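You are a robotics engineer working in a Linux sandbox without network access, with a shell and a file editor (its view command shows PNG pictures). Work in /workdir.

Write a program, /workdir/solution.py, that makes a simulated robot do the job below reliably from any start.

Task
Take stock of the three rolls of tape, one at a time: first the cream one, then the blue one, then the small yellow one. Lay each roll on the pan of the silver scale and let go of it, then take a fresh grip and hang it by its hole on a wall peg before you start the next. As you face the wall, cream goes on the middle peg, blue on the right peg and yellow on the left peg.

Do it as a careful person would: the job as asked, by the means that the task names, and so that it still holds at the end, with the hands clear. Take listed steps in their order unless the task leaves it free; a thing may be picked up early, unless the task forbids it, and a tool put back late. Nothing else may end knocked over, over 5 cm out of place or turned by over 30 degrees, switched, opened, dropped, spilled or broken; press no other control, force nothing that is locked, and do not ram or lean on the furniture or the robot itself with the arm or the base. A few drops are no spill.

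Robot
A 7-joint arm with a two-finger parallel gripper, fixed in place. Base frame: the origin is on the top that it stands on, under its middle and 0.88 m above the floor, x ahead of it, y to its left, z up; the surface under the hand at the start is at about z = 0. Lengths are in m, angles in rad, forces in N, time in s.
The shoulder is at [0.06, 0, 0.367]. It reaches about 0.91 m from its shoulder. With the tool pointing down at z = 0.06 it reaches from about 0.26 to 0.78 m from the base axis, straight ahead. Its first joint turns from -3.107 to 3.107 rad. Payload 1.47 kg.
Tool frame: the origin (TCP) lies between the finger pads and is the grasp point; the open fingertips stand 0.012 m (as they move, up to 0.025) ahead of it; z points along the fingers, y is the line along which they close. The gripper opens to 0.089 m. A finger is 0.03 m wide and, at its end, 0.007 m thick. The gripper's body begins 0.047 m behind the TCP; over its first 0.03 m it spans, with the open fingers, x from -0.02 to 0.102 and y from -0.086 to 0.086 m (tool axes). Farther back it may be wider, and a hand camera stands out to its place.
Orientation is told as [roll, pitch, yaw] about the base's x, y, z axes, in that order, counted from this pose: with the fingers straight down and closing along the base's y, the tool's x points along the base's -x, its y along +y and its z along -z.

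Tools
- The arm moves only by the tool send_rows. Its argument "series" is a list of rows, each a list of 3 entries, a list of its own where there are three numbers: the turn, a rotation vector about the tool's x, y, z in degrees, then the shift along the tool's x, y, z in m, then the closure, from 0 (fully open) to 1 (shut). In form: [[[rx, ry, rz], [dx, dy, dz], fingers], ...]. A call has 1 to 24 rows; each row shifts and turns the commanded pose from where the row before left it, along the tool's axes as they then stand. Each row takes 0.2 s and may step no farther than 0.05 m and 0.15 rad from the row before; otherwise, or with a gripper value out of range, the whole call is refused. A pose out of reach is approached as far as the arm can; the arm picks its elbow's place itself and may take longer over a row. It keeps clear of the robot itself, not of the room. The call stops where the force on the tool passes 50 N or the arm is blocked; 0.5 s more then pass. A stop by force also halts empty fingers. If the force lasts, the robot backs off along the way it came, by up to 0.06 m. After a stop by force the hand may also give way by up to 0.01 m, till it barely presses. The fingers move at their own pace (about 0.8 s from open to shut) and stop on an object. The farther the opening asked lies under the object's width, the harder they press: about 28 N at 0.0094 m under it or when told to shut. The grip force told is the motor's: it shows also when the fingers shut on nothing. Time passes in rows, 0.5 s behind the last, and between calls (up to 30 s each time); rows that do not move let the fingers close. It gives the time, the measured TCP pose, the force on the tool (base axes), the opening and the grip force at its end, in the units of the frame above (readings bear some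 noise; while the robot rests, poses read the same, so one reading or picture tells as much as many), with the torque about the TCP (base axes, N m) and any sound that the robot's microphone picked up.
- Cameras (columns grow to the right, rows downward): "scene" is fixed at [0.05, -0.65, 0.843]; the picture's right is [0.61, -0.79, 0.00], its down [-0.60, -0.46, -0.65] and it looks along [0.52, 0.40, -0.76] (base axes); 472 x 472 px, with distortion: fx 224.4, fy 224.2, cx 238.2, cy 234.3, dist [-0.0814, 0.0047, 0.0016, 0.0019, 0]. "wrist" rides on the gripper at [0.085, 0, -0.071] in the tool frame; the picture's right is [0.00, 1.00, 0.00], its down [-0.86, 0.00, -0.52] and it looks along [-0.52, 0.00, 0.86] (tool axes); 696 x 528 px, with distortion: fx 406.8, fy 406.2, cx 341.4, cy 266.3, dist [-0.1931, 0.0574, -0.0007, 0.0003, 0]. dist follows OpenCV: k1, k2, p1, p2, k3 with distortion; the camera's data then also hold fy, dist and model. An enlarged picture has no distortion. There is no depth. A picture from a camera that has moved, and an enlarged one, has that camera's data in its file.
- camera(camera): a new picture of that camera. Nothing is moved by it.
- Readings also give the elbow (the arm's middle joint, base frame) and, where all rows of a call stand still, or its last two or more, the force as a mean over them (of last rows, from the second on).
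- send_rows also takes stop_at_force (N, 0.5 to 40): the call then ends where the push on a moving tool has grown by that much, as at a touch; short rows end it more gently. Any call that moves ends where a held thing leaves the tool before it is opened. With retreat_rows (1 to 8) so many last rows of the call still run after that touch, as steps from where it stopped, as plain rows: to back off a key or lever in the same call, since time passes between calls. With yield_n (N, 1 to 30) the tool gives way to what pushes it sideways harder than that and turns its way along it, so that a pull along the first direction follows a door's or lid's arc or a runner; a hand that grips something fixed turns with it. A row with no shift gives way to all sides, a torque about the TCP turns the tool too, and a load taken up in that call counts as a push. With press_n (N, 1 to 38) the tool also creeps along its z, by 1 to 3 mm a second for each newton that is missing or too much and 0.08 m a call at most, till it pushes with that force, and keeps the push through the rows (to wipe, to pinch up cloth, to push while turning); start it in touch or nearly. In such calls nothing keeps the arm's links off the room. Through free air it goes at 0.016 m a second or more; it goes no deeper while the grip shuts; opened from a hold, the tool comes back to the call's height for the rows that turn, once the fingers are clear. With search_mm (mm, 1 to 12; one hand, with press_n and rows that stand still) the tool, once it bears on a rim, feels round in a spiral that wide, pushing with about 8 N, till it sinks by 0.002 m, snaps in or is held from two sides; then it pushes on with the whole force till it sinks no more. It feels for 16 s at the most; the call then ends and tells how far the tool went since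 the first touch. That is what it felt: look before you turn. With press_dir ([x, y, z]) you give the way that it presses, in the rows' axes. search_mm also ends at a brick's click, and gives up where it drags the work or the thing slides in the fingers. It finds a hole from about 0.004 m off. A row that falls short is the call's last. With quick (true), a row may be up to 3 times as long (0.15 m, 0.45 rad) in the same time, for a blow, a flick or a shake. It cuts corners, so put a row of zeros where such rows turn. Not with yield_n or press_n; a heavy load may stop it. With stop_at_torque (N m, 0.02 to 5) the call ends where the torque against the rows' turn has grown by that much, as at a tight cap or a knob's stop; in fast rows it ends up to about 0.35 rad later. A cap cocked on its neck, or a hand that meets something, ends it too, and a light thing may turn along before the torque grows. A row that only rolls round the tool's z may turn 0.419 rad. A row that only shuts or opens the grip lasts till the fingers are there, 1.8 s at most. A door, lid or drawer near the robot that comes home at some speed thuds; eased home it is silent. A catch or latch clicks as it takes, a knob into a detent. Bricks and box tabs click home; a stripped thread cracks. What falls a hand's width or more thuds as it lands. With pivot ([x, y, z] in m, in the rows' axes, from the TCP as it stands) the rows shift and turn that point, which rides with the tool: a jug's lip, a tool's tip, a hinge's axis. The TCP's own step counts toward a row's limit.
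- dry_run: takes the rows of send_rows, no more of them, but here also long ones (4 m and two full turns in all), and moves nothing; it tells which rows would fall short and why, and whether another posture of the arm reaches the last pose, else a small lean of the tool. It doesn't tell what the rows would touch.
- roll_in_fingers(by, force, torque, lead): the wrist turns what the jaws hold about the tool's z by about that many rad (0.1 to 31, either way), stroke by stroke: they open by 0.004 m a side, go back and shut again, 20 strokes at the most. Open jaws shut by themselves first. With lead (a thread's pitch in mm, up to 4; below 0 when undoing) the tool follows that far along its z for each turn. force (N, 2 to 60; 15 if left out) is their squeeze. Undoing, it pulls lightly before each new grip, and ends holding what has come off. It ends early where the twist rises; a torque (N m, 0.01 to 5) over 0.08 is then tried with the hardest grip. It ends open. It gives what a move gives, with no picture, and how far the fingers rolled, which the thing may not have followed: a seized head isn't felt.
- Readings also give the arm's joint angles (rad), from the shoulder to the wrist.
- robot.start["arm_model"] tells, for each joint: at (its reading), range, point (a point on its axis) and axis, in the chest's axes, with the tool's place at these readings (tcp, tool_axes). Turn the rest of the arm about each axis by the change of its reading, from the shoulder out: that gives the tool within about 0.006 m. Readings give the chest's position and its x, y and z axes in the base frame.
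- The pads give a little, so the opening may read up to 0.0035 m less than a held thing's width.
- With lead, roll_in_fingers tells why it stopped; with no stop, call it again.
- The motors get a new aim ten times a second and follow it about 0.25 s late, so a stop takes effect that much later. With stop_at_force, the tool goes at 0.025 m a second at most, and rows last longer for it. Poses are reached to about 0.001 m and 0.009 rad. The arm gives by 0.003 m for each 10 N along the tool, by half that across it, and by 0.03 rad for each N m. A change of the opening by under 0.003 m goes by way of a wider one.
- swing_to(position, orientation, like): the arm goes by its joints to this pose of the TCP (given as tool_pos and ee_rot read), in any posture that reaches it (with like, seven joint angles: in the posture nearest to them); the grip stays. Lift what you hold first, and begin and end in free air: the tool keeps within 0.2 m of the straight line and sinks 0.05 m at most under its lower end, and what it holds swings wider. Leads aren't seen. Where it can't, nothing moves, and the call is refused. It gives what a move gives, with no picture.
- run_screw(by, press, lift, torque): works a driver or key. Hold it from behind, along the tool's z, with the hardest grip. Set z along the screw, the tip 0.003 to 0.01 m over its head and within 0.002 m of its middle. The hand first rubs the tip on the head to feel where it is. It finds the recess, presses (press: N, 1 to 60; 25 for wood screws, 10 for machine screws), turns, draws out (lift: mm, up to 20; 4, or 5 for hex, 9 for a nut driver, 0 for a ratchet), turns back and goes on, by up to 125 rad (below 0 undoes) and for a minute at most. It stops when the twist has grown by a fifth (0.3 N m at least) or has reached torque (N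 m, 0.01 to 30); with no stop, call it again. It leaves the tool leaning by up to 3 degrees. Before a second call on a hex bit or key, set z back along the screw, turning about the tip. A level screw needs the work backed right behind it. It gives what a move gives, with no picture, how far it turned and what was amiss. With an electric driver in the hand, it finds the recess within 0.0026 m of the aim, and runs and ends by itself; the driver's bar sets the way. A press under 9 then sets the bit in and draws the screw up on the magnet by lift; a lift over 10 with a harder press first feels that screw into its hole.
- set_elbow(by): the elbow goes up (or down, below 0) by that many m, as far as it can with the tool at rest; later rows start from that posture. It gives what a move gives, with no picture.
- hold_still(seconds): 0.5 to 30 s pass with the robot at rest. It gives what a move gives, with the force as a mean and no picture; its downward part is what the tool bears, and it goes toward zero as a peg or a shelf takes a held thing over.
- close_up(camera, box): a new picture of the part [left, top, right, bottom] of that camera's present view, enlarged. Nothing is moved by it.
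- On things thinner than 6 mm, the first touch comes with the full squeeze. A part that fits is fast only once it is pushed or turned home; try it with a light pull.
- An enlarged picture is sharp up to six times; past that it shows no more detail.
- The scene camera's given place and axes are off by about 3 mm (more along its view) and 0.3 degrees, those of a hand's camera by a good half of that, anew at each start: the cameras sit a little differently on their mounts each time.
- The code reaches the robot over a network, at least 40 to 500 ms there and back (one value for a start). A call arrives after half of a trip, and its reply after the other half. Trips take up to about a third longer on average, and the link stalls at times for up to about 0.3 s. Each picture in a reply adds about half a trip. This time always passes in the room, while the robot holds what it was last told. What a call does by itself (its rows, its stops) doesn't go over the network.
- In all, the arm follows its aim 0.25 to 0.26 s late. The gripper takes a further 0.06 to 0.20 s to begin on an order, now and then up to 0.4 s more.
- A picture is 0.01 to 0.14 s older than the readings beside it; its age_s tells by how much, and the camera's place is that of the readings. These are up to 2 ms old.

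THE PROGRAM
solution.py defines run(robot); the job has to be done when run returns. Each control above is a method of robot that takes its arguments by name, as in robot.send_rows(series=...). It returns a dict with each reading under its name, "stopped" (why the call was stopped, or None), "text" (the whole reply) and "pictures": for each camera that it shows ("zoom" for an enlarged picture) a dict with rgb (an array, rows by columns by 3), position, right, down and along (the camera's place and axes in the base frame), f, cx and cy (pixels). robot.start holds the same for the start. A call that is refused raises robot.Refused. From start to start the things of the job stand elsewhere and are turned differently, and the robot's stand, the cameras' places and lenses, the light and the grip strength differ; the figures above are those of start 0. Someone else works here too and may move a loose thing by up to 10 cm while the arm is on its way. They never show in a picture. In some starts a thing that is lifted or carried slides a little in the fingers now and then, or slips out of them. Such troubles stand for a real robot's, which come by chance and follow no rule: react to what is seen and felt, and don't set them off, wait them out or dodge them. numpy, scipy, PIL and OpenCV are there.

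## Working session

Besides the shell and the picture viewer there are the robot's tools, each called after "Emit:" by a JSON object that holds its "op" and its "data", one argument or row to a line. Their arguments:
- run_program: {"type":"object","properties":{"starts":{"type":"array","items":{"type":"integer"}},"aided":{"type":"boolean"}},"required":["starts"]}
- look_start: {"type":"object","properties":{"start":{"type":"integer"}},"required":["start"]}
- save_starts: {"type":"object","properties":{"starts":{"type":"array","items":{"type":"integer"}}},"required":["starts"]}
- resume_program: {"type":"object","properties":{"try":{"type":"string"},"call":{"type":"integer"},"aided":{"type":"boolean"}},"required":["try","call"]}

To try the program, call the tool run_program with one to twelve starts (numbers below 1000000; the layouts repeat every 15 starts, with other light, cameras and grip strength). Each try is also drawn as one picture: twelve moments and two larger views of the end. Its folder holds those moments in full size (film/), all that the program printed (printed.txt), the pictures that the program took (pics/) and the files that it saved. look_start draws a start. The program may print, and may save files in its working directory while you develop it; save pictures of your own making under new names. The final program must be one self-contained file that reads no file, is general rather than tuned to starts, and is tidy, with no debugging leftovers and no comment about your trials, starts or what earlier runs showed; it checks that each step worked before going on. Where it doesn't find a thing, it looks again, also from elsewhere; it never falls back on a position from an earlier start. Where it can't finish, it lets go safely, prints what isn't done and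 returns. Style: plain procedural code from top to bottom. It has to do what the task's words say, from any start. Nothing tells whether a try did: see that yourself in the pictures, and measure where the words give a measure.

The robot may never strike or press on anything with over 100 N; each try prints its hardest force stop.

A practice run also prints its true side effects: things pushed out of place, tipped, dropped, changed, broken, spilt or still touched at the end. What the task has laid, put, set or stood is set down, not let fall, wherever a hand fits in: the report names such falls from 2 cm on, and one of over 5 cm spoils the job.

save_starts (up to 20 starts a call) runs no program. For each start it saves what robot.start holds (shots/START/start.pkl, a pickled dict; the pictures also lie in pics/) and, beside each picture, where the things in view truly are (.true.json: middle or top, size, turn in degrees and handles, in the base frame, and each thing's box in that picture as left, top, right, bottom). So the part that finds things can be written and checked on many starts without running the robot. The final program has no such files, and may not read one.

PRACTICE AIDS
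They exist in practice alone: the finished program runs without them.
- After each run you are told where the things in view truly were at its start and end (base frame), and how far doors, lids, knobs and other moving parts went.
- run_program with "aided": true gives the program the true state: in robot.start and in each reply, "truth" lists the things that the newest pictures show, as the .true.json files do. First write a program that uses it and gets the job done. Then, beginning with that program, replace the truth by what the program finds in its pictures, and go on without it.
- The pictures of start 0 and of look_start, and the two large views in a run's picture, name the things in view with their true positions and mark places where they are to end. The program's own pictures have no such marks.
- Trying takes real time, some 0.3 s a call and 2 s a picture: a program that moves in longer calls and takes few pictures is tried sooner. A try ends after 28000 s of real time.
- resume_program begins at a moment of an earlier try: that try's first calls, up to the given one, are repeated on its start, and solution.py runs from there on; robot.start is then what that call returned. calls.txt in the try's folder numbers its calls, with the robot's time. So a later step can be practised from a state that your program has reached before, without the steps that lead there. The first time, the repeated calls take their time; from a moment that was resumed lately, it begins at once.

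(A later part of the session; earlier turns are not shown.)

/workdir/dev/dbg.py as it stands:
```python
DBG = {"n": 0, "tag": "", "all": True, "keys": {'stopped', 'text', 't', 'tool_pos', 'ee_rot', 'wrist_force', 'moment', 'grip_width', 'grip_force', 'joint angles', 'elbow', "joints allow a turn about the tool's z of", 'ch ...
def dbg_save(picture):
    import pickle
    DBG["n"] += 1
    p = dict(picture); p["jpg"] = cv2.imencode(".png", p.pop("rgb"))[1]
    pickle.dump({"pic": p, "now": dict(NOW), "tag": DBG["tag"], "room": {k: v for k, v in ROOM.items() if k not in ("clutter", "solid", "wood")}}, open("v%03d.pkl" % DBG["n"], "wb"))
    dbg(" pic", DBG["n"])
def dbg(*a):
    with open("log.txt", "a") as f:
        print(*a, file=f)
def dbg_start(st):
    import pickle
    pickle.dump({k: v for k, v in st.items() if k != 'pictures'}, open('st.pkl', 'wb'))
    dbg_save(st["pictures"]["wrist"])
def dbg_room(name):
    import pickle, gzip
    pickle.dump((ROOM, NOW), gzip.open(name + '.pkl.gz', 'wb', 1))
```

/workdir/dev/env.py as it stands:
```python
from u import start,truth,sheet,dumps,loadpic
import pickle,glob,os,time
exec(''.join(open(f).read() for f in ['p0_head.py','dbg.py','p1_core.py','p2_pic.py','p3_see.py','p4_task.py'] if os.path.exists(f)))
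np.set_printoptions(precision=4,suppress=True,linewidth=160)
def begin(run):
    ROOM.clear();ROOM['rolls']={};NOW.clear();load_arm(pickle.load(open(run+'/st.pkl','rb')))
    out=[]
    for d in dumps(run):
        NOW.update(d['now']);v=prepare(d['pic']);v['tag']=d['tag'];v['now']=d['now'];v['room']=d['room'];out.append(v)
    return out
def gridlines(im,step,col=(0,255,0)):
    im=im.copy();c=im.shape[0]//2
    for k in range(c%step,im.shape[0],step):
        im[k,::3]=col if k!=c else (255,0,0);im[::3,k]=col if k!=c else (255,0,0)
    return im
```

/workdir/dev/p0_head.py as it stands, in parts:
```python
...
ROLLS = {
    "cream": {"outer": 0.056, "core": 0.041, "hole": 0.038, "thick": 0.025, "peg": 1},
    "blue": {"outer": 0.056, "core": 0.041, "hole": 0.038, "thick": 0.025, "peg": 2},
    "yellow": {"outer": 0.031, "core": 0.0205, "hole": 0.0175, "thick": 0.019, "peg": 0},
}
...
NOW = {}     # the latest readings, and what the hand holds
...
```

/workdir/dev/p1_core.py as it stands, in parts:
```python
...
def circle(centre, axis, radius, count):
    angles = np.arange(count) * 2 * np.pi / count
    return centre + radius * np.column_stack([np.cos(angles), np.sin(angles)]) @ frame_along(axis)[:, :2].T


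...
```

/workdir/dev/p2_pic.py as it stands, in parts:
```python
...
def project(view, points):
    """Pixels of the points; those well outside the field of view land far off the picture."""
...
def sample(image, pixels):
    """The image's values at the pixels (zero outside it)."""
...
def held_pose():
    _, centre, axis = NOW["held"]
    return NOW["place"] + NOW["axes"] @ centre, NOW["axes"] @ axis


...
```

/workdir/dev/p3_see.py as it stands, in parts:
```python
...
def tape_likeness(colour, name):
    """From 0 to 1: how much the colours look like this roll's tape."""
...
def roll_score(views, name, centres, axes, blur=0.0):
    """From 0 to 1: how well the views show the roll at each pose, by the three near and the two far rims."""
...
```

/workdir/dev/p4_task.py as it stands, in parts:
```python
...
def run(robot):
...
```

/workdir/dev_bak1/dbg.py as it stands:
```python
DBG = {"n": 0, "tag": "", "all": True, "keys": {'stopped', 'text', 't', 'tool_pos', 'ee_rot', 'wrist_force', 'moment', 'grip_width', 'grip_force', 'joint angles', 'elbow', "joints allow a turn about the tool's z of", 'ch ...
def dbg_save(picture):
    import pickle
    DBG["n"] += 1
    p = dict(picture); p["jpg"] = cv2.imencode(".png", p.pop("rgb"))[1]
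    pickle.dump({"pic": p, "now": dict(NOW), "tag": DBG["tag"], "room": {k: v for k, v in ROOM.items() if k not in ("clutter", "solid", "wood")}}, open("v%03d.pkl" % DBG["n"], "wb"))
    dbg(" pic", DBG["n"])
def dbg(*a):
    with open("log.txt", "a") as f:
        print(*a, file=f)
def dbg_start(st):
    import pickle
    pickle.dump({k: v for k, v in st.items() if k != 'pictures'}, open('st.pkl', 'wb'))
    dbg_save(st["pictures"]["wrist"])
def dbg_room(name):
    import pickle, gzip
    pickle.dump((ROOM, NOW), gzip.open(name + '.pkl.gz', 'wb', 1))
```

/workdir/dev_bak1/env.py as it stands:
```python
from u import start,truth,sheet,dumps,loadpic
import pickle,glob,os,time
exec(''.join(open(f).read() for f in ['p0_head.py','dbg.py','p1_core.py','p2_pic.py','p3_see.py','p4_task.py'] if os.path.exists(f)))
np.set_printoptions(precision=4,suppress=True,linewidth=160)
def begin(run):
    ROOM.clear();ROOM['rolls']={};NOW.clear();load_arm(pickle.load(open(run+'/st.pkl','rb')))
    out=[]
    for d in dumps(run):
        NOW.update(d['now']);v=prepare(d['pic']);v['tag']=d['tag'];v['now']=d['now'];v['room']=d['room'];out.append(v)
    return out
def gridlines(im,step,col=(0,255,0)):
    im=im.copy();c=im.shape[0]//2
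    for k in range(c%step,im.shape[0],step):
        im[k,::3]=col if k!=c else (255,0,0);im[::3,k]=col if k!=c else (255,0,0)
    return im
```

```bash
cd /workdir/dev; cat > t17.py <<'E'
from env import *
from multiprocessing import Pool
def job(run):
    V=begin(run);out=[]
    for i,v in enumerate(V):
        R=dict(v['room']['rolls']) if i>3 else dict(V[4]['room']['rolls'])
        NOW.update(v['now'])
        if NOW['held']: R[NOW['held'][0]]=held_pose()
        for name,(c,a) in R.items():
            size=ROLLS[name]
            if roll_score([v],name,c[None],a[None])[0]<0.4: continue
            n=a*np.sign(a@(v['position']-c))
            P=circle(c+n*size['thick']/2,a,(size['outer']+size['core'])/2,48)
            S=circle(c,a,size['outer'],48);S=S[((S-c)*(v['position']-S)).sum(1)>0.002]
            f=sample(v['layers'],project(v,P));f=f[f[:,3]>.99]
            s=sample(v['layers'],project(v,S)) if len(S) else np.zeros((0,4));s=s[s[:,3]>.99]
            if len(f)<15: continue
            out.append((run[8:],i+1,name,f[:,:3],s[:,:3],[float(roll_score([v],o,c[None],a[None])[0]) for o in ('cream','blue')],np.linalg.norm(v['position']-c)))
    return out
runs=sorted(glob.glob('../runs/011_*')+glob.glob('../runs/012_*'))
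D=sum(Pool(2).map(job,runs),[]);pickle.dump(D,open('/tmp/col.pkl','wb'))
E
python3 t17.py; cat > t18.py <<'E'
from env import *
D=pickle.load(open('/tmp/col.pkl','rb'))
q=[0,1,5,25,50,75,95,99,100]
for name in ROLLS:
    E=[d for d in D if d[2]==name];print(name,len(E))
    for k,n in enumerate(('light','warm','tint')): print('  face',n,np.percentile([np.median(d[3][:,k]) for d in E],q).round(2))
    print('  side warm',np.percentile([np.median(d[4][:,1]) for d in E if len(d[4])>4],q).round(2))
    for o in ROLLS: print('  like',o,np.percentile([tape_likeness(np.vstack([d[3],d[4]]),o).mean() for d in E],q).round(2))
    if name!='yellow': print('  score as other',np.percentile([d[5][name=='cream'] for d in E],q).round(2))
E
python3 t18.py
```

```text
cream 253
  face light [4.9  5.04 5.13 5.22 5.26 5.33 5.39 5.46 5.53]
  face warm [0.03 0.04 0.04 0.05 0.06 0.07 0.09 0.11 0.12]
  face tint [0.01 0.01 0.01 0.02 0.02 0.02 0.02 0.02 0.02]
  side warm [0.04 0.05 0.07 0.11 0.14 0.22 0.29 0.33 0.35]
  like cream [0.61 0.67 0.74 0.83 0.92 1.   1.   1.   1.  ]
  like blue [0. 0. 0. 0. 0. 0. 0. 0. 0.]
  like yellow [0.   0.   0.   0.   0.   0.   0.   0.01 0.04]
  score as other [0.12 0.12 0.12 0.14 0.16 0.18 0.2  0.2  0.21]
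blue 336
  face light [4.27 4.35 4.44 4.62 4.74 4.85 5.01 5.15 5.22]
  face warm [-1.05 -0.99 -0.94 -0.85 -0.76 -0.6  -0.36 -0.17 -0.09]
  face tint [-0.07 -0.05 -0.04 -0.02 -0.01  0.01  0.03  0.05  0.06]
  side warm [-1.33 -1.2  -1.14 -1.02 -0.9  -0.75 -0.24  0.11  0.33]
  like cream [0.   0.   0.   0.   0.   0.   0.05 0.24 0.3 ]
  like blue [0.42 0.55 0.8  0.97 1.   1.   1.   1.   1.  ]
  like yellow [0. 0. 0. 0. 0. 0. 0. 0. 0.]
  score as other [0.13 0.14 0.15 0.19 0.23 0.26 0.38 0.6  0.73]
yellow 390
  face light [4.4  4.46 4.58 4.88 5.04 5.14 5.23 5.3  5.37]
  face warm [0.11 0.21 0.33 0.46 0.61 0.82 1.17 1.3  1.35]
  face tint [0.02 0.05 0.08 0.12 0.17 0.25 0.39 0.44 0.48]
  side warm [-0.31  0.27  0.47  0.82  1.11  1.48  1.94  2.2   2.38]
  like cream [0.   0.   0.   0.   0.   0.   0.02 0.16 0.76]
  like blue [0.   0.   0.   0.   0.   0.   0.   0.   0.22]
  like yellow [0.17 0.45 0.84 1.   1.   1.   1.   1.   1.  ]
```

```bash
cd /workdir/dev; ls; cat build.sh; wc -l p*.py dbg.py; cat p0_head.py p1_core.py
```

```text
build.sh
build_inj.sh
dbg.py
ed.py
env.py
ex1.py
ex2.py
inj.py
kin0.py
log.txt
p0_head.py
p1_core.py
p2_pic.py
p3_see.py
p4_task.py
rep.py
t1.py
t10.py
t11.py
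t12.py
t13.py
t14.py
t15.py
t16.py
t17.py
t18.py
t2.py
t3.py
t4.py
t5.py
t6.py
t7.py
t8.py
t9.py
u.py
v1.py
v2.py
v3.py
cd /workdir/dev; cat p0_head.py dbg.py p1_core.py p2_pic.py p3_see.py p4_task.py > ../solution.py; python3 -m py_compile ../solution.py
   58 p0_head.py
  354 p1_core.py
  186 p2_pic.py
  328 p3_see.py
  479 p4_task.py
   17 dbg.py
 1422 total
"""Weigh three rolls of tape, one at a time, and hang each on its wall peg."""
import itertools
import warnings

import cv2
import numpy as np
from scipy import ndimage
from scipy.spatial.transform import Rotation

UP = np.array([0.0, 0.0, 1.0])
TOOL_DOWN = np.diag([-1.0, 1.0, -1.0])

# The rolls in the order of the job: radii of the tape, its core and the hole; pegs count from the left.
ROLLS = {
    "cream": {"outer": 0.056, "core": 0.041, "hole": 0.038, "thick": 0.025, "peg": 1},
    "blue": {"outer": 0.056, "core": 0.041, "hole": 0.038, "thick": 0.025, "peg": 2},
    "yellow": {"outer": 0.031, "core": 0.0205, "hole": 0.0175, "thick": 0.019, "peg": 0},
}
SCALE_HALF = np.array([0.108, 0.084])
SCALE_TOP = 0.018
PAN_OFFSET = 0.018
PAN_HALF = 0.070
# A peg's centre line as (out from the rail, up): a rod with a raised tip.
PEG_LINE = np.array([[0.0, 0.0], [0.090, 0.0], [0.106, 0.016]])
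PEG_RADIUS = 0.003
RAIL_DEPTH = 0.010
BIN_HEIGHT = 0.10
CLUTTER_HEIGHT = 0.30

# The robot's own stand and camera mast, and the hand camera in the tool frame.
PLATE_MIDDLE = np.array([0.005, 0.043, 0.085])
PLATE_HALF = np.array([0.140, 0.178, 0.016])
MAST = np.array([-0.10, 0.165])
CAMERA_PLACE = np.array([0.085, 0.0, -0.071])
CAMERA_AXES = np.array([[0.0, 1.0, 0.0], [-0.856, 0.0, -0.517], [-0.517, 0.0, 0.856]])
WIDE_OPEN = 0.089
HOVER = 0.07
LEAST_ROOM = 0.004
LEAN_BACK = 0.75    # the shoulder's limit that keeps the elbow off the mast

# How well a roll's outline has to match a picture (0 to 1): to confirm it, to find it, to look no further.
POOR_FIT, FAIR_FIT, GOOD_FIT = 0.28, 0.40, 0.50

# Balls that wrap the arm when all joints read zero: link (-1 is the foot), x, y, z, radius.
ARM_BALLS = np.array([
    [-1, 0.060, 0.000, 0.140, 0.062], [-1, 0.060, 0.000, 0.210, 0.058], [0, 0.060, 0.000, 0.285, 0.058],
    [0, 0.060, -0.015, 0.367, 0.062], [1, 0.060, 0.065, 0.367, 0.060], [1, 0.060, 0.050, 0.450, 0.062],
    [1, 0.060, 0.000, 0.530, 0.055], [2, 0.080, 0.000, 0.600, 0.055], [2, 0.113, 0.010, 0.660, 0.058],
    [3, 0.113, -0.060, 0.660, 0.055], [3, 0.060, -0.050, 0.715, 0.062], [3, 0.035, 0.000, 0.790, 0.050],
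    [4, 0.035, 0.000, 0.860, 0.048], [4, 0.035, -0.045, 0.930, 0.045], [4, 0.035, -0.060, 1.000, 0.045],
    [5, 0.035, 0.010, 1.002, 0.045], [5, -0.041, 0.000, 1.002, 0.048], [5, -0.025, 0.000, 1.050, 0.052],
])

ARM = {}     # the arm's kinematic chain
NOW = {}     # the latest readings, and what the hand holds
ROOM = {}    # all that has been seen of the room
RANDOM = np.random.default_rng(0)


# ---------------------------------------------------------------- geometry

def unit(v):
    v = np.asarray(v, float)
    return v / np.linalg.norm(v, axis=-1, keepdims=True)


def turn(axis, angle):
    return Rotation.from_rotvec(unit(axis) * angle).as_matrix()


def level(angle):
    return np.array([np.cos(angle), np.sin(angle), 0.0])


def frame_along(z):
    """Axes (as columns) whose third one is z."""
    z = unit(z)
    x = unit(np.cross(z, UP if abs(z[2]) < 0.9 else level(0.0)))
    return np.column_stack([x, np.cross(z, x), z])


def box_distance(offsets, half):
    d = np.abs(offsets) - half
    return np.linalg.norm(np.maximum(d, 0), axis=-1) + np.minimum(d.max(-1), 0)


def segment_distance(points, a, b):
    along = np.clip((points - a) @ (b - a) / ((b - a) @ (b - a)), 0, 1)
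    return np.linalg.norm(points - a - along[..., None] * (b - a), axis=-1)


def roll_distance(points, name, centre, axis):
    size = ROLLS[name]
    along = (points - centre) @ axis
    radial = np.sqrt(np.maximum(((points - centre) ** 2).sum(-1) - along ** 2, 0))
    offsets = np.stack([radial - (size["outer"] + size["hole"]) / 2, along], -1)
    return box_distance(offsets, np.array([size["outer"] - size["hole"], size["thick"]]) / 2)


def circle(centre, axis, radius, count):
    angles = np.arange(count) * 2 * np.pi / count
    return centre + radius * np.column_stack([np.cos(angles), np.sin(angles)]) @ frame_along(axis)[:, :2].T


def at_wall(right, out, height):
    """The point so far to the right (facing the wall), out from the wall and above the bench."""
    return right * ROOM["right"] + (out + ROOM["wall"]) * ROOM["out"] + height * UP


def peg_points(foot):
    return foot + PEG_LINE @ np.array([ROOM["out"], UP])


# ---------------------------------------------------------------- the arm's kinematics

def load_arm(start):
    model = start["arm_model"]
    chest, origin = np.array(start["chest axes"]).T, np.array(start["chest position"])
    axes = unit(np.array(model["axis"]) @ chest.T)
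    cross = np.array([np.cross(np.eye(3), axis) for axis in axes])
    ARM.clear()
    ARM.update(at=np.array(model["at"]), limits=np.array(model["range"]).T, axes=axes, cross=cross,
               points=np.array(model["point"]) @ chest.T + origin, tcp=chest @ model["tcp"] + origin,
               tool=chest @ np.array(model["tool_axes"]).T)
    ARM["limits"][0, 1] = -LEAN_BACK
    turns, shifts = link_poses(np.zeros(7))
    links = ARM_BALLS[:, 0].astype(int)
    ARM["balls"] = np.einsum("kji,kj->ki", turns[0, links], ARM_BALLS[:, 1:4] - shifts[0, links])


def link_poses(joints):
    """Turn and shift of the seven links, and last of the foot, for each row of joint angles."""
    change = np.atleast_2d(joints) - ARM["at"]
    turns, shifts = np.tile(np.eye(3), (len(change), 8, 1, 1)), np.zeros((len(change), 8, 3))
    for i, (cross, point) in enumerate(zip(ARM["cross"], ARM["points"])):
        angle = change[:, i, None, None]
        turns[:, i] = turns[:, i - 1] @ (np.eye(3) + np.sin(angle) * cross + (1 - np.cos(angle)) * (cross @ cross))
        shifts[:, i] = (turns[:, i - 1] - turns[:, i]) @ point + shifts[:, i - 1]
    return turns, shifts


def tool_poses(joints):
    turns, shifts = link_poses(joints)
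    return turns[:, 6] @ ARM["tcp"] + shifts[:, 6], turns[:, 6] @ ARM["tool"]


def solve_joints(places, axes, seeds, rounds=40):
    """Joint angles near the seeds for these tool poses, and which of them were reached."""
    joints = np.array(np.atleast_2d(seeds), float)
    places, axes = np.broadcast_to(places, (len(joints), 3)), np.broadcast_to(axes, (len(joints), 3, 3))
    todo = np.arange(len(joints))
    for _ in range(rounds):
        turns, shifts = link_poses(joints[todo])
        tcp = turns[:, 6] @ ARM["tcp"] + shifts[:, 6]
        twist = Rotation.from_matrix(axes[todo] @ (turns[:, 6] @ ARM["tool"]).transpose(0, 2, 1)).as_rotvec()
        error = np.hstack([places[todo] - tcp, 0.3 * twist])
        spins = np.einsum("nkij,kj->nki", turns[:, :7], ARM["axes"])
        pivots = np.einsum("nkij,kj->nki", turns[:, :7], ARM["points"]) + shifts[:, :7]
        rates = np.concatenate([np.cross(spins, tcp[:, None] - pivots), 0.3 * spins], 2)
        step = (rates @ np.linalg.solve(rates.transpose(0, 2, 1) @ rates + 4e-4 * np.eye(6), error[..., None]))[..., 0]
        step /= np.maximum(1, np.abs(step).max(1, keepdims=True) / 0.4)
        joints[todo] = np.clip(joints[todo] + step, ARM["limits"][0] + 0.08, ARM["limits"][1] - 0.08)
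        todo = todo[np.linalg.norm(error, axis=1) > 2e-4]
        if not len(todo):
            break
    return joints, ~np.isin(np.arange(len(joints)), todo)


def elbow_up_seeds(places, axes):
    """Rough, slightly scattered elbow-up postures for these tool poses."""
    wrist = places - 0.25 * axes[:, :, 2] - ARM["points"][1]
    reach = np.clip(np.linalg.norm(wrist, axis=1), 0.18, 0.62)
    bend = np.arccos((reach ** 2 - 0.298 ** 2 - 0.351 ** 2) / (2 * 0.298 * 0.351))
    seeds = RANDOM.normal(0, [0.3, 0.1, 0.5, 0.05, 1.0, 0.1, 0], (len(places), 7))
    seeds[:, 0] += np.arctan2(wrist[:, 1], wrist[:, 0])
    seeds[:, 1] += np.arctan2(np.hypot(wrist[:, 0], wrist[:, 1]), wrist[:, 2]) - 0.55 * bend - 0.18
    seeds[:, 3] += bend + 0.4
    seeds[:, 5] += np.pi - np.arccos(np.clip(-axes[:, 2, 2], -1, 1)) - seeds[:, 1] - seeds[:, 3]
    rest = tool_poses(seeds)[1].transpose(0, 2, 1) @ axes
    seeds[:, 6] = np.arctan2(rest[:, 1, 0] - rest[:, 0, 1], rest[:, 0, 0] + rest[:, 1, 1])
    return seeds


# ---------------------------------------------------------------- clearances

def fingertip(opening):
    """How far the fingertips stand ahead of the TCP; they swing on links."""
    return np.sqrt(0.055 ** 2 - (opening / 2 - 0.009) ** 2) - 0.030


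def grip_width(name):
    """A small roll is gripped across; a large one by its wall, with a flat pad bridging the hollow side."""
    size = ROLLS[name]
    if 2 * size["outer"] < WIDE_OPEN - 0.015:
        return 2 * size["outer"]
    return size["outer"] - np.sqrt(size["hole"] ** 2 - 0.015 ** 2)


def hand_balls(opening, held=None):
    """Balls (x, y, z, radius) in the tool frame: the hand's body, and the pads with what they hold."""
    gap, tip = opening / 2, fingertip(opening)
    body = [(0, 0, -0.165, 0.043), (0, -0.045, -0.165, 0.014), (0.087, 0, -0.076, 0.022), (0.060, 0, -0.105, 0.015)]
    pads = []
    for side in (-1, 1):
        pads += [(x, side * (gap + 0.0035), tip - z, 0.005) for x in (-0.011, 0, 0.011) for z in (0.004, 0.017, 0.030)]
        body += [(x, side * (gap + 0.011), tip - 0.044, 0.011) for x in (-0.008, 0.008)]
        body += [(0, side * (gap + 0.026), tip - 0.061, 0.015), (0, side * (0.041 + 0.72 * gap), tip - 0.081, 0.014),
                 (0, side * 0.034, -0.066, 0.022), (0, side * 0.012, -0.066, 0.022), (0, side * 0.026, -0.095, 0.031),
                 (0, side * 0.020, -0.128, 0.038), (-0.045, side * 0.012, -0.090, 0.018),
                 (-0.045, side * 0.012, -0.115, 0.018)]
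    if held:
        name, centre, axis = held
        size = ROLLS[name]
        radius = size["thick"] / 2
        pads += [(*point, radius) for point in circle(centre, axis, size["outer"] - radius + 0.002, 16)]
    return np.array(body), np.array(pads)


def robot_balls(joints, opening, held=None):
    """Centres of the balls of arm, hand body and pads for each posture; their radii; where the pads begin."""
    turns, shifts = link_poses(joints)
    links = ARM_BALLS[:, 0].astype(int)
    arm = np.einsum("nkij,kj->nki", turns[:, links], ARM["balls"]) + shifts[:, links]
    body, pads = hand_balls(opening, held)
    hand = np.vstack([body, pads])
    tips = (hand[:, :3] @ ARM["tool"].T + ARM["tcp"]) @ turns[:, 6].transpose(0, 2, 1) + shifts[:, 6, None]
    return np.concatenate([arm, tips], 1), np.r_[ARM_BALLS[:, 4], hand[:, 3]], len(ARM_BALLS) + len(body)


def obstacle_distances(points):
    """Distance of the points from each known obstacle, by its name."""
    found = {"bench": points[..., 2], "low things": points[..., 2] - 0.035, "plate": box_distance(points - PLATE_MIDDLE, PLATE_HALF),
             "mast": np.linalg.norm(points[..., :2] - MAST, axis=-1) - 0.04,
             "mast head": np.linalg.norm(points - [*MAST, 1.1], axis=-1) - 0.15}
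    if "wall" in ROOM:
        out = points @ ROOM["out"] - ROOM["wall"]
        found["wall"] = out - RAIL_DEPTH
        if "pegs" not in ROOM:
            found["peg room"] = np.maximum(out - 0.12, points[..., 2] - 0.5)
    else:
        found["wall"] = 0.50 - np.linalg.norm(points[..., :2], axis=-1)
    for i, foot in enumerate(ROOM.get("pegs", [])):
        root, bend, tip = peg_points(foot)
        found["peg", i] = np.minimum(segment_distance(points, root, bend), segment_distance(points, bend, tip)) - PEG_RADIUS
    for name, (centre, axis) in ROOM["rolls"].items():
        found[name] = roll_distance(points, name, centre, axis)
    if "scale" in ROOM:
        middle, axes = ROOM["scale"]
        found["scale"] = box_distance((points - middle) @ axes + SCALE_TOP * UP, np.r_[SCALE_HALF, SCALE_TOP])
    if "clutter" in ROOM:
        corner, cell, grid = ROOM["clutter"]
        cells = np.moveaxis((points - corner) / cell, -1, 0)
        above = np.maximum(cells[2] - grid.shape[2], 0) * cell
        found["clutter"] = np.hypot(ndimage.map_coordinates(grid, cells, order=1, mode="nearest"), above)
    else:
        found["clutter"] = points[..., 2] - CLUTTER_HEIGHT
    return found


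def clearance(joints, opening, held=None, touching=()):
    """Least free room round the robot in each posture; pads and load may be close to what they are touching."""
    joints = np.atleast_2d(joints)
    if len(joints) > 1500:
        return np.concatenate([clearance(part, opening, held, touching) for part in np.array_split(joints, 2)])
    centres, radii, first_pad = robot_balls(joints, opening, held)
    first_hand, first_free = len(ARM_BALLS), 6
    padded = radii + 0.012 * (np.arange(len(radii)) < first_hand)
    least = np.full(len(joints), np.inf)
    for name, distance in obstacle_distances(centres[:, first_free:]).items():
        room = distance - padded[first_free:]
        if name in touching:
            room = room[:, :(first_hand if name in (*ROLLS, "low things") else first_pad) - first_free]
        least = np.minimum(least, room.min(1))
    for near, far in ((slice(0, 8), slice(13, None)), (slice(8, 14), slice(first_hand, None))):
        apart = np.linalg.norm(centres[:, near, None] - centres[:, None, far], axis=-1) - radii[near, None] - radii[far]
        least = np.minimum(least, apart.min((1, 2)) + 0.005)
    return least


# ---------------------------------------------------------------- moving

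def note(reply):
    NOW.update(place=np.array(reply["tool_pos"]), joints=np.array(reply["joint angles"]), opening=reply["grip_width"],
               axes=Rotation.from_euler("xyz", reply["ee_rot"]).as_matrix() @ TOOL_DOWN,
               force=np.array(reply["wrist_force"]), stopped=reply["stopped"])
    dbg("  t", reply["t"], reply["tool_pos"], reply["grip_width"], reply["wrist_force"], reply["stopped"] or "", [k for k in reply if k not in DBG["keys"]] or "") if reply["stopped"] or DBG["all"] or set(reply) - DBG["keys"] else None  # DBG
    return not reply["stopped"]


def postures(places, axes, tries=3):
    """Postures for the tool poses: their joint angles, and the index of the pose that each one reaches."""
    index = np.tile(np.arange(len(places)), tries + 1)
    seeds = elbow_up_seeds(places[index], axes[index])
    seeds[:len(places), :6] = NOW["joints"][:6]
    joints, reached = solve_joints(places[index], axes[index], seeds)
    return joints[reached], index[reached]


def distance_to_go(joints):
    return 0.5 * np.linalg.norm((joints - NOW["joints"]) * [1, 1, 1, 1, 0.6, 0.6, 0.35], axis=1)


def awkwardness(joints):
    """A cost for postures that are twisted, stretched or near a joint's end."""
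    slack = np.minimum(joints - ARM["limits"][0], ARM["limits"][1] - joints)
    return (0.35 * joints[:, 2] ** 2 + 0.1 * joints[:, 4] ** 2
            + 4 * np.maximum(0.35 - slack, 0).sum(1) + 2 * np.maximum(0.9 - joints[:, 3], 0))


def ways_clear(starts, ends, needed):
    """Which straight joint moves keep the room that needed(postures) asks for."""
    starts, ends = np.broadcast_arrays(np.atleast_2d(starts), np.atleast_2d(ends))
    clear = np.ones(len(starts), bool)
    fine = int(np.abs((ends - starts) * [1, 1, 1, 1, 0.6, 0.6, 0.3]).max(initial=0) / 0.025) + 3
    for count in (5, fine):
        if clear.any():
            steps = np.linspace(starts[clear], ends[clear], count, axis=1).reshape(-1, 7)
            fits = clearance(steps, NOW["opening"], NOW["held"]) >= needed(steps)
            clear[clear] = fits.reshape(-1, count).all(1)
    return clear


def plan_way(goal, margin=0.035):
    """Waypoints in joint space from the present posture to the goal, or None."""
    start = NOW["joints"]
    ends = np.array([start, goal])
    end_places, end_room = tool_poses(ends)[0], clearance(ends, NOW["opening"], NOW["held"]) - 0.004

    def needed(joints):
        away = np.linalg.norm(tool_poses(joints)[0][:, None] - end_places, axis=-1)
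        return np.minimum(margin, (end_room + 0.25 * np.maximum(away - 0.04, 0)).min(1))

    if ways_clear(start, goal, needed)[0]:
        return [goal]
    for spread in (0.15, 0.3, 0.5, 0.8):
        vias = start + RANDOM.uniform(0.1, 0.9, (250, 1)) * (goal - start) + RANDOM.normal(0, spread, (250, 7))
        vias = np.clip(vias, ARM["limits"][0] + 0.1, ARM["limits"][1] - 0.1)
        vias = vias[clearance(vias, NOW["opening"], NOW["held"]) > margin]
        vias = vias[np.argsort(np.linalg.norm(vias - start, axis=1) + np.linalg.norm(vias - goal, axis=1))][:60]
        from_start, to_goal = ways_clear(start, vias, needed), ways_clear(vias, goal, needed)
        if (from_start & to_goal).any():
            return [vias[from_start & to_goal][0], goal]
        pairs = np.array([(a, b) for a in vias[from_start][:6] for b in vias[to_goal][:6]]).reshape(-1, 2, 7)
        linked = pairs[ways_clear(pairs[:, 0], pairs[:, 1], needed)]
        if len(linked) and spread > 0.2:
            return [*linked[0], goal]
    return None


def rows_through(places, axes):
    """Rows of send_rows that take the tool through these poses."""
    rows, last_place, last_axes = [], NOW["place"], NOW["axes"]
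    for place, stand in zip(places, axes):
        twist = Rotation.from_matrix(last_axes.T @ stand).as_rotvec(degrees=True)
        rows.append([twist.tolist(), ((place - last_place) @ last_axes).tolist(), NOW["closure"]])
        last_place, last_axes = place, stand
    return rows


def swing(robot, joints):
    """Go to a nearby posture; where the arm finds no swing, lead the tool along the same way in rows."""
    places, axes = tool_poses(np.linspace(NOW["joints"], joints, 21)[1:])
    with warnings.catch_warnings():
        warnings.simplefilter("ignore")
        angles = Rotation.from_matrix(axes[-1] @ TOOL_DOWN).as_euler("xyz")
    try:
        return note(robot.swing_to(position=places[-1].tolist(), orientation=angles.tolist(), like=joints.tolist()))
    except robot.Refused:
        dbg("refused", NOW["joints"].round(2).tolist(), np.round(joints, 2).tolist())  # DBG
        return note(robot.send_rows(series=rows_through(places, axes)))


def load_lost():
    return bool(NOW["held"]) and NOW["opening"] < grip_width(NOW["held"][0]) - 0.008


def travel(robot, goal):
    """Go to a posture on a clear way, in short legs, and plan anew wherever the arm leaves the plan."""
    for _ in range(3):
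        way = None if load_lost() else plan_way(goal)
        if way is None:
            dbg("no way") if not load_lost() else None  # DBG
            return False
        legs = []
        for last, corner in zip([NOW["joints"]] + way, way):
            count = int(np.abs((corner - last) * [1, 1, 1, 1, 0.8, 0.8, 0.5]).max() / 0.5) + 1
            legs += list(np.linspace(last, corner, count + 1)[1:])
        for joints in legs:
            if not swing(robot, joints) or load_lost():
                return False
            dbg("off plan", joints.round(2), NOW["joints"].round(2), "room %.3f" % clearance(NOW["joints"], NOW["opening"], NOW["held"])[0]) if np.abs(NOW["joints"] - joints).max() > 0.25 else None  # DBG
            if joints is not legs[-1] and np.abs(NOW["joints"] - joints).max() > 0.25:
                break
        else:
            return True
    return False


def move_straight(robot, place, axes, step=0.015, guard=None):
    """Move the tool in a straight line; with a guard (N) a touch ends the move. True if it arrived."""
    shift = place - NOW["place"]
    twist = Rotation.from_matrix(NOW["axes"].T @ axes).as_rotvec()
    count = min(24, int(max(np.linalg.norm(shift) / step, np.linalg.norm(twist) / 0.08)) + 1)
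    shares = np.arange(1, count + 1)[:, None] / count
    rows = rows_through(NOW["place"] + shares * shift, NOW["axes"] @ Rotation.from_rotvec(shares * twist).as_matrix())
    options = {"stop_at_force": guard} if guard else {}
    return note(robot.send_rows(series=rows, **options)) and np.linalg.norm(NOW["place"] - place) < 0.005


def set_fingers(robot, opening):
    NOW["closure"] = float(np.clip(1 - opening / WIDE_OPEN, 0, 1))
    note(robot.send_rows(series=[[[0, 0, 0], [0, 0, 0], NOW["closure"]]]))
```

```bash
cd /workdir/dev; cat p2_pic.py
```

```text
# ---------------------------------------------------------------- pictures

def project(view, points):
    """Pixels of the points; those well outside the field of view land far off the picture."""
    local = (points - view["position"]) @ view["axes"].T
    depth = np.maximum(local[..., 2], 1e-4)
    x, y = np.clip(local[..., 0] / depth, -9, 9), np.clip(local[..., 1] / depth, -9, 9)
    k1, k2, p1, p2, k3 = view.get("dist", np.zeros(5))
    r2 = np.minimum(x * x + y * y, 2.5)
    gain = 1 + r2 * (k1 + r2 * (k2 + r2 * k3))
    u = x * gain + 2 * p1 * x * y + p2 * (r2 + 2 * x * x)
    v = y * gain + 2 * p2 * x * y + p1 * (r2 + 2 * y * y)
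    return np.stack([view["cx"] + view["f"] * u, view["cy"] + view.get("fy", view["f"]) * v], -1).astype(np.float32)


def sample(image, pixels):
    """The image's values at the pixels (zero outside it)."""
    flat = pixels.reshape(-1, 2)
    padded = np.zeros((-(-len(flat) // 1024) * 1024, 2), np.float32)
    padded[:len(flat)] = flat
    values = cv2.remap(image, padded.reshape(-1, 1024, 2), None, cv2.INTER_LINEAR)
    return values.reshape(len(padded), -1)[:len(flat)].reshape(pixels.shape[:-1] + image.shape[2:])


def outline_mask(view, solids):
    """Mask of the pixels that the convex solids, each given by points, cover."""
    mask = np.zeros(view["rgb"].shape[:2], np.uint8)
    for points in solids:
        points = points[(points - view["position"]) @ view["axes"][2] > 0.015]
        if len(points) > 2:
            cv2.fillConvexPoly(mask, cv2.convexHull(np.round(project(view, points)).astype(np.int32)), 1)
    return mask > 0


def box_points(middle, axes, half):
    steps = np.linspace(-1, 1, 7)
    return middle + (np.stack(np.meshgrid(steps, steps, [-1, 1]), -1).reshape(-1, 3) * half) @ axes.T


def body_solids():
    centres, radii, _ = robot_balls(NOW["joints"], NOW["opening"])
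    shell = unit(box_points(0, np.eye(3), 1.0)[::3])
    solids = [centre + 1.15 * radius * shell for centre, radius in zip(centres[0, :14], radii)]
    return solids + [box_points(PLATE_MIDDLE, np.eye(3), PLATE_HALF + 0.003)]


def finger_solids():
    gap, tip = NOW["opening"] / 2, fingertip(NOW["opening"])
    parts = (([0, gap + 0.0035, tip - 0.022], [0.017, 0.0055, 0.023]),
             ([0, gap + 0.011, tip - 0.046], [0.018, 0.010, 0.011]),
             ([0, gap + 0.022, tip - 0.064], [0.012, 0.020, 0.014]))
    return [box_points(NOW["place"] + NOW["axes"] @ (np.array(middle) * [1, side, 1]), NOW["axes"], half)
            for side in (-1, 1) for middle, half in parts]


def free_of(view, solids):
    """One where neither the solids nor the picture's border are in the way, else zero."""
    return np.pad(~outline_mask(view, solids)[2:-2, 2:-2], 2).astype(np.float32)


def held_pose():
    _, centre, axis = NOW["held"]
    return NOW["place"] + NOW["axes"] @ centre, NOW["axes"] @ axis


def camera_error(view):
    """How far the hand camera sits from its given place, in tool axes, measured on the outline of the open pads."""
    gap, tip = NOW["opening"] / 2 + 0.001, fingertip(NOW["opening"])
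    corners = np.array([[0.015, gap + 0.007, tip - 0.018], [0.015, gap + 0.007, tip], [0.015, gap, tip],
                        [-0.015, gap, tip], [-0.015, gap, tip - 0.040]])
    edges = np.linspace(corners[[0, 2, 3]], corners[[1, 3, 4]], 16, axis=1)[:, 2:-2]
    edges = np.vstack([edges, edges * [1, -1, 1]])
    light = view["rgb"].mean(2, dtype=np.float32)

    def score(errors, blur):
        pixels = project(view, NOW["place"] + (edges - errors[:, None, None]) @ NOW["axes"].T)
        across = unit(pixels[:, :, -1:] - pixels[:, :, :1])[..., ::-1] * [1, -1] * (1 + 5 * blur)
        one, other = sample(light, pixels + across), sample(light, pixels - across)
        return (np.abs(one - other) / (np.maximum(one, other) + 1)).mean((1, 2))

    error, contrast = best_fit(score, [0.002] * 3)
    dbg("camera error", (1000 * error).round(1), round(float(contrast), 2))  # DBG
    return error if contrast > 0.2 and np.linalg.norm(error) < 0.012 else np.zeros(3)


def prepare(picture):
    """A view: the picture with its log colours and a mask of what the robot itself doesn't hide."""
    view = dict(picture, axes=np.array([picture["right"], picture["down"], picture["along"]]))
    if "camera error" not in ARM:
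        ARM["camera error"] = camera_error(view)
    view["position"] = picture["position"] + NOW["axes"] @ ARM["camera error"]
    logs = np.log(cv2.GaussianBlur(picture["rgb"].astype(np.float32), (0, 0), 0.8) + 8)
    red, green, blue = np.moveaxis(logs, -1, 0)
    view["colour"] = np.dstack([logs.mean(2), red - blue, green - (red + blue) / 2])
    view["free"] = free_of(view, body_solids() + finger_solids())
    view["rolls"] = dict(ROOM["rolls"])
    if NOW["held"]:
        view["rolls"][NOW["held"][0]] = held_pose()
    if "grey" not in ROOM:
        light, warm, tint = np.moveaxis(view["colour"], -1, 0)
        pale = view["colour"][(light > np.median(light) - 0.3) & (np.abs(warm) < 0.35) & (np.abs(tint) < 0.1)]
        counts, edges = np.histogram(pale[:, 1], np.arange(-0.2, 0.35, 0.005))
        counts = ndimage.gaussian_filter1d(counts.astype(float), 3)
        peaks = (counts == ndimage.maximum_filter1d(counts, 15)) & (counts > 0.3 * counts.max())
        ROOM["grey"] = np.median(pale[np.abs(pale[:, 1] - edges[:-1][peaks][0]) < 0.03], axis=0) * [0, 1, 1]
    view["colour"] -= ROOM["grey"].astype(np.float32)
    view["layers"] = np.dstack([view["colour"], view["free"]])
    return view


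def snapshot(robot):
    picture = robot.camera(camera="wrist")["pictures"]["wrist"]
    dbg_save(picture)  # DBG
    return prepare(picture)


def is_wood(colour):
    return (colour[..., 1] > 0.085) & (colour[..., 1] < 0.55) & (np.abs(colour[..., 2] - 0.02) < 0.06)


def is_grey(colour):
    return (np.abs(colour[..., 1] + 0.03) < 0.10) & (np.abs(colour[..., 2]) < 0.05)


def plane_points(middle, half, cell, axes=np.eye(3)):
    """A square grid of points in the plane of the first two axes; columns run along the first."""
    steps = np.arange(-round(half / cell), round(half / cell) + 1) * cell
    return middle + steps[None, :, None] * axes[:, 0] + steps[:, None, None] * axes[:, 1]


def look_at(robot, target, eyes):
    """Take a picture of the target from one of these camera places; the earlier ones are preferred."""
    upper_middle = turn([1, 0, 0], -0.13) @ CAMERA_AXES
    places, axes, rank = [], [], []
    for i, eye in enumerate(eyes):
        for spin in np.arange(0, 2 * np.pi, np.pi / 8):
            axes.append(frame_along(target - eye) @ turn(UP, spin) @ upper_middle)
            places.append(eye - axes[-1] @ CAMERA_PLACE)
            rank.append(i)
    joints, index = postures(np.array(places), np.array(axes))
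    roomy = clearance(joints, NOW["opening"], NOW["held"]) > 0.03
    joints, index = joints[roomy], index[roomy]
    for i in np.argsort(distance_to_go(joints) + awkwardness(joints) + 0.6 * np.array(rank)[index])[:5]:
        if travel(robot, joints[i]):
            return snapshot(robot)
    return None


# ---------------------------------------------------------------- the wall

def find_wall(views):
    """The wall rises behind the nearest long edge of the bench that lies well away from the robot."""
    cell = 0.004
    grid = plane_points(np.zeros(3), 1.1, cell)
    points, normals = [], []
    for view in views:
        pixels = project(view, grid)
        colour, free = sample(view["colour"], pixels), sample(view["free"], pixels) > 0.99
        wood = ndimage.binary_opening(is_wood(colour) & free, iterations=2)
        grey = ndimage.binary_opening(is_grey(colour) & free, iterations=5)
        slope = np.stack(np.gradient(ndimage.gaussian_filter(wood.astype(float), 3))[::-1], -1)
        rim = wood & ~ndimage.binary_erosion(wood) & ndimage.binary_dilation(grey, iterations=5)
        points.append(grid[rim][:, :2])
        normals.append(unit(slope[rim] + 1e-9))
    points, normals = np.vstack(points), np.vstack(normals)
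    edges = []
    for angle in np.radians(np.arange(0, 360, 1.0)):
        out = level(angle)[:2]
        facing = points[(normals @ out > 0.9) & (points @ out < -0.35)]
        if len(facing) > 30:
            counts = (np.abs((facing @ out)[:, None] - facing[::3] @ out) < 0.006).sum(0)
            edges.append((counts.max(), out, facing[::3][counts.argmax()] @ out))
    longest = max([count for count, _, _ in edges], default=0)
    if longest * cell < 0.2:
        return False
    nearest = max(offset for count, _, offset in edges if count > 0.4 * longest)
    _, out, offset = max((edge for edge in edges if edge[2] > nearest - 0.12), key=lambda edge: edge[0])
    for tolerance in (0.012, 0.008, 0.005):
        inliers = points[(normals @ out > 0.85) & (np.abs(points @ out - offset) < tolerance)]
        across = np.linalg.svd(inliers - inliers.mean(0), full_matrices=False)[2][1]
        out = across * np.sign(across @ out)
        offset = inliers.mean(0) @ out
    ROOM.update(out=np.r_[out, 0], right=np.cross(UP, np.r_[out, 0]), wall=offset - cell / 2)
    return True
```

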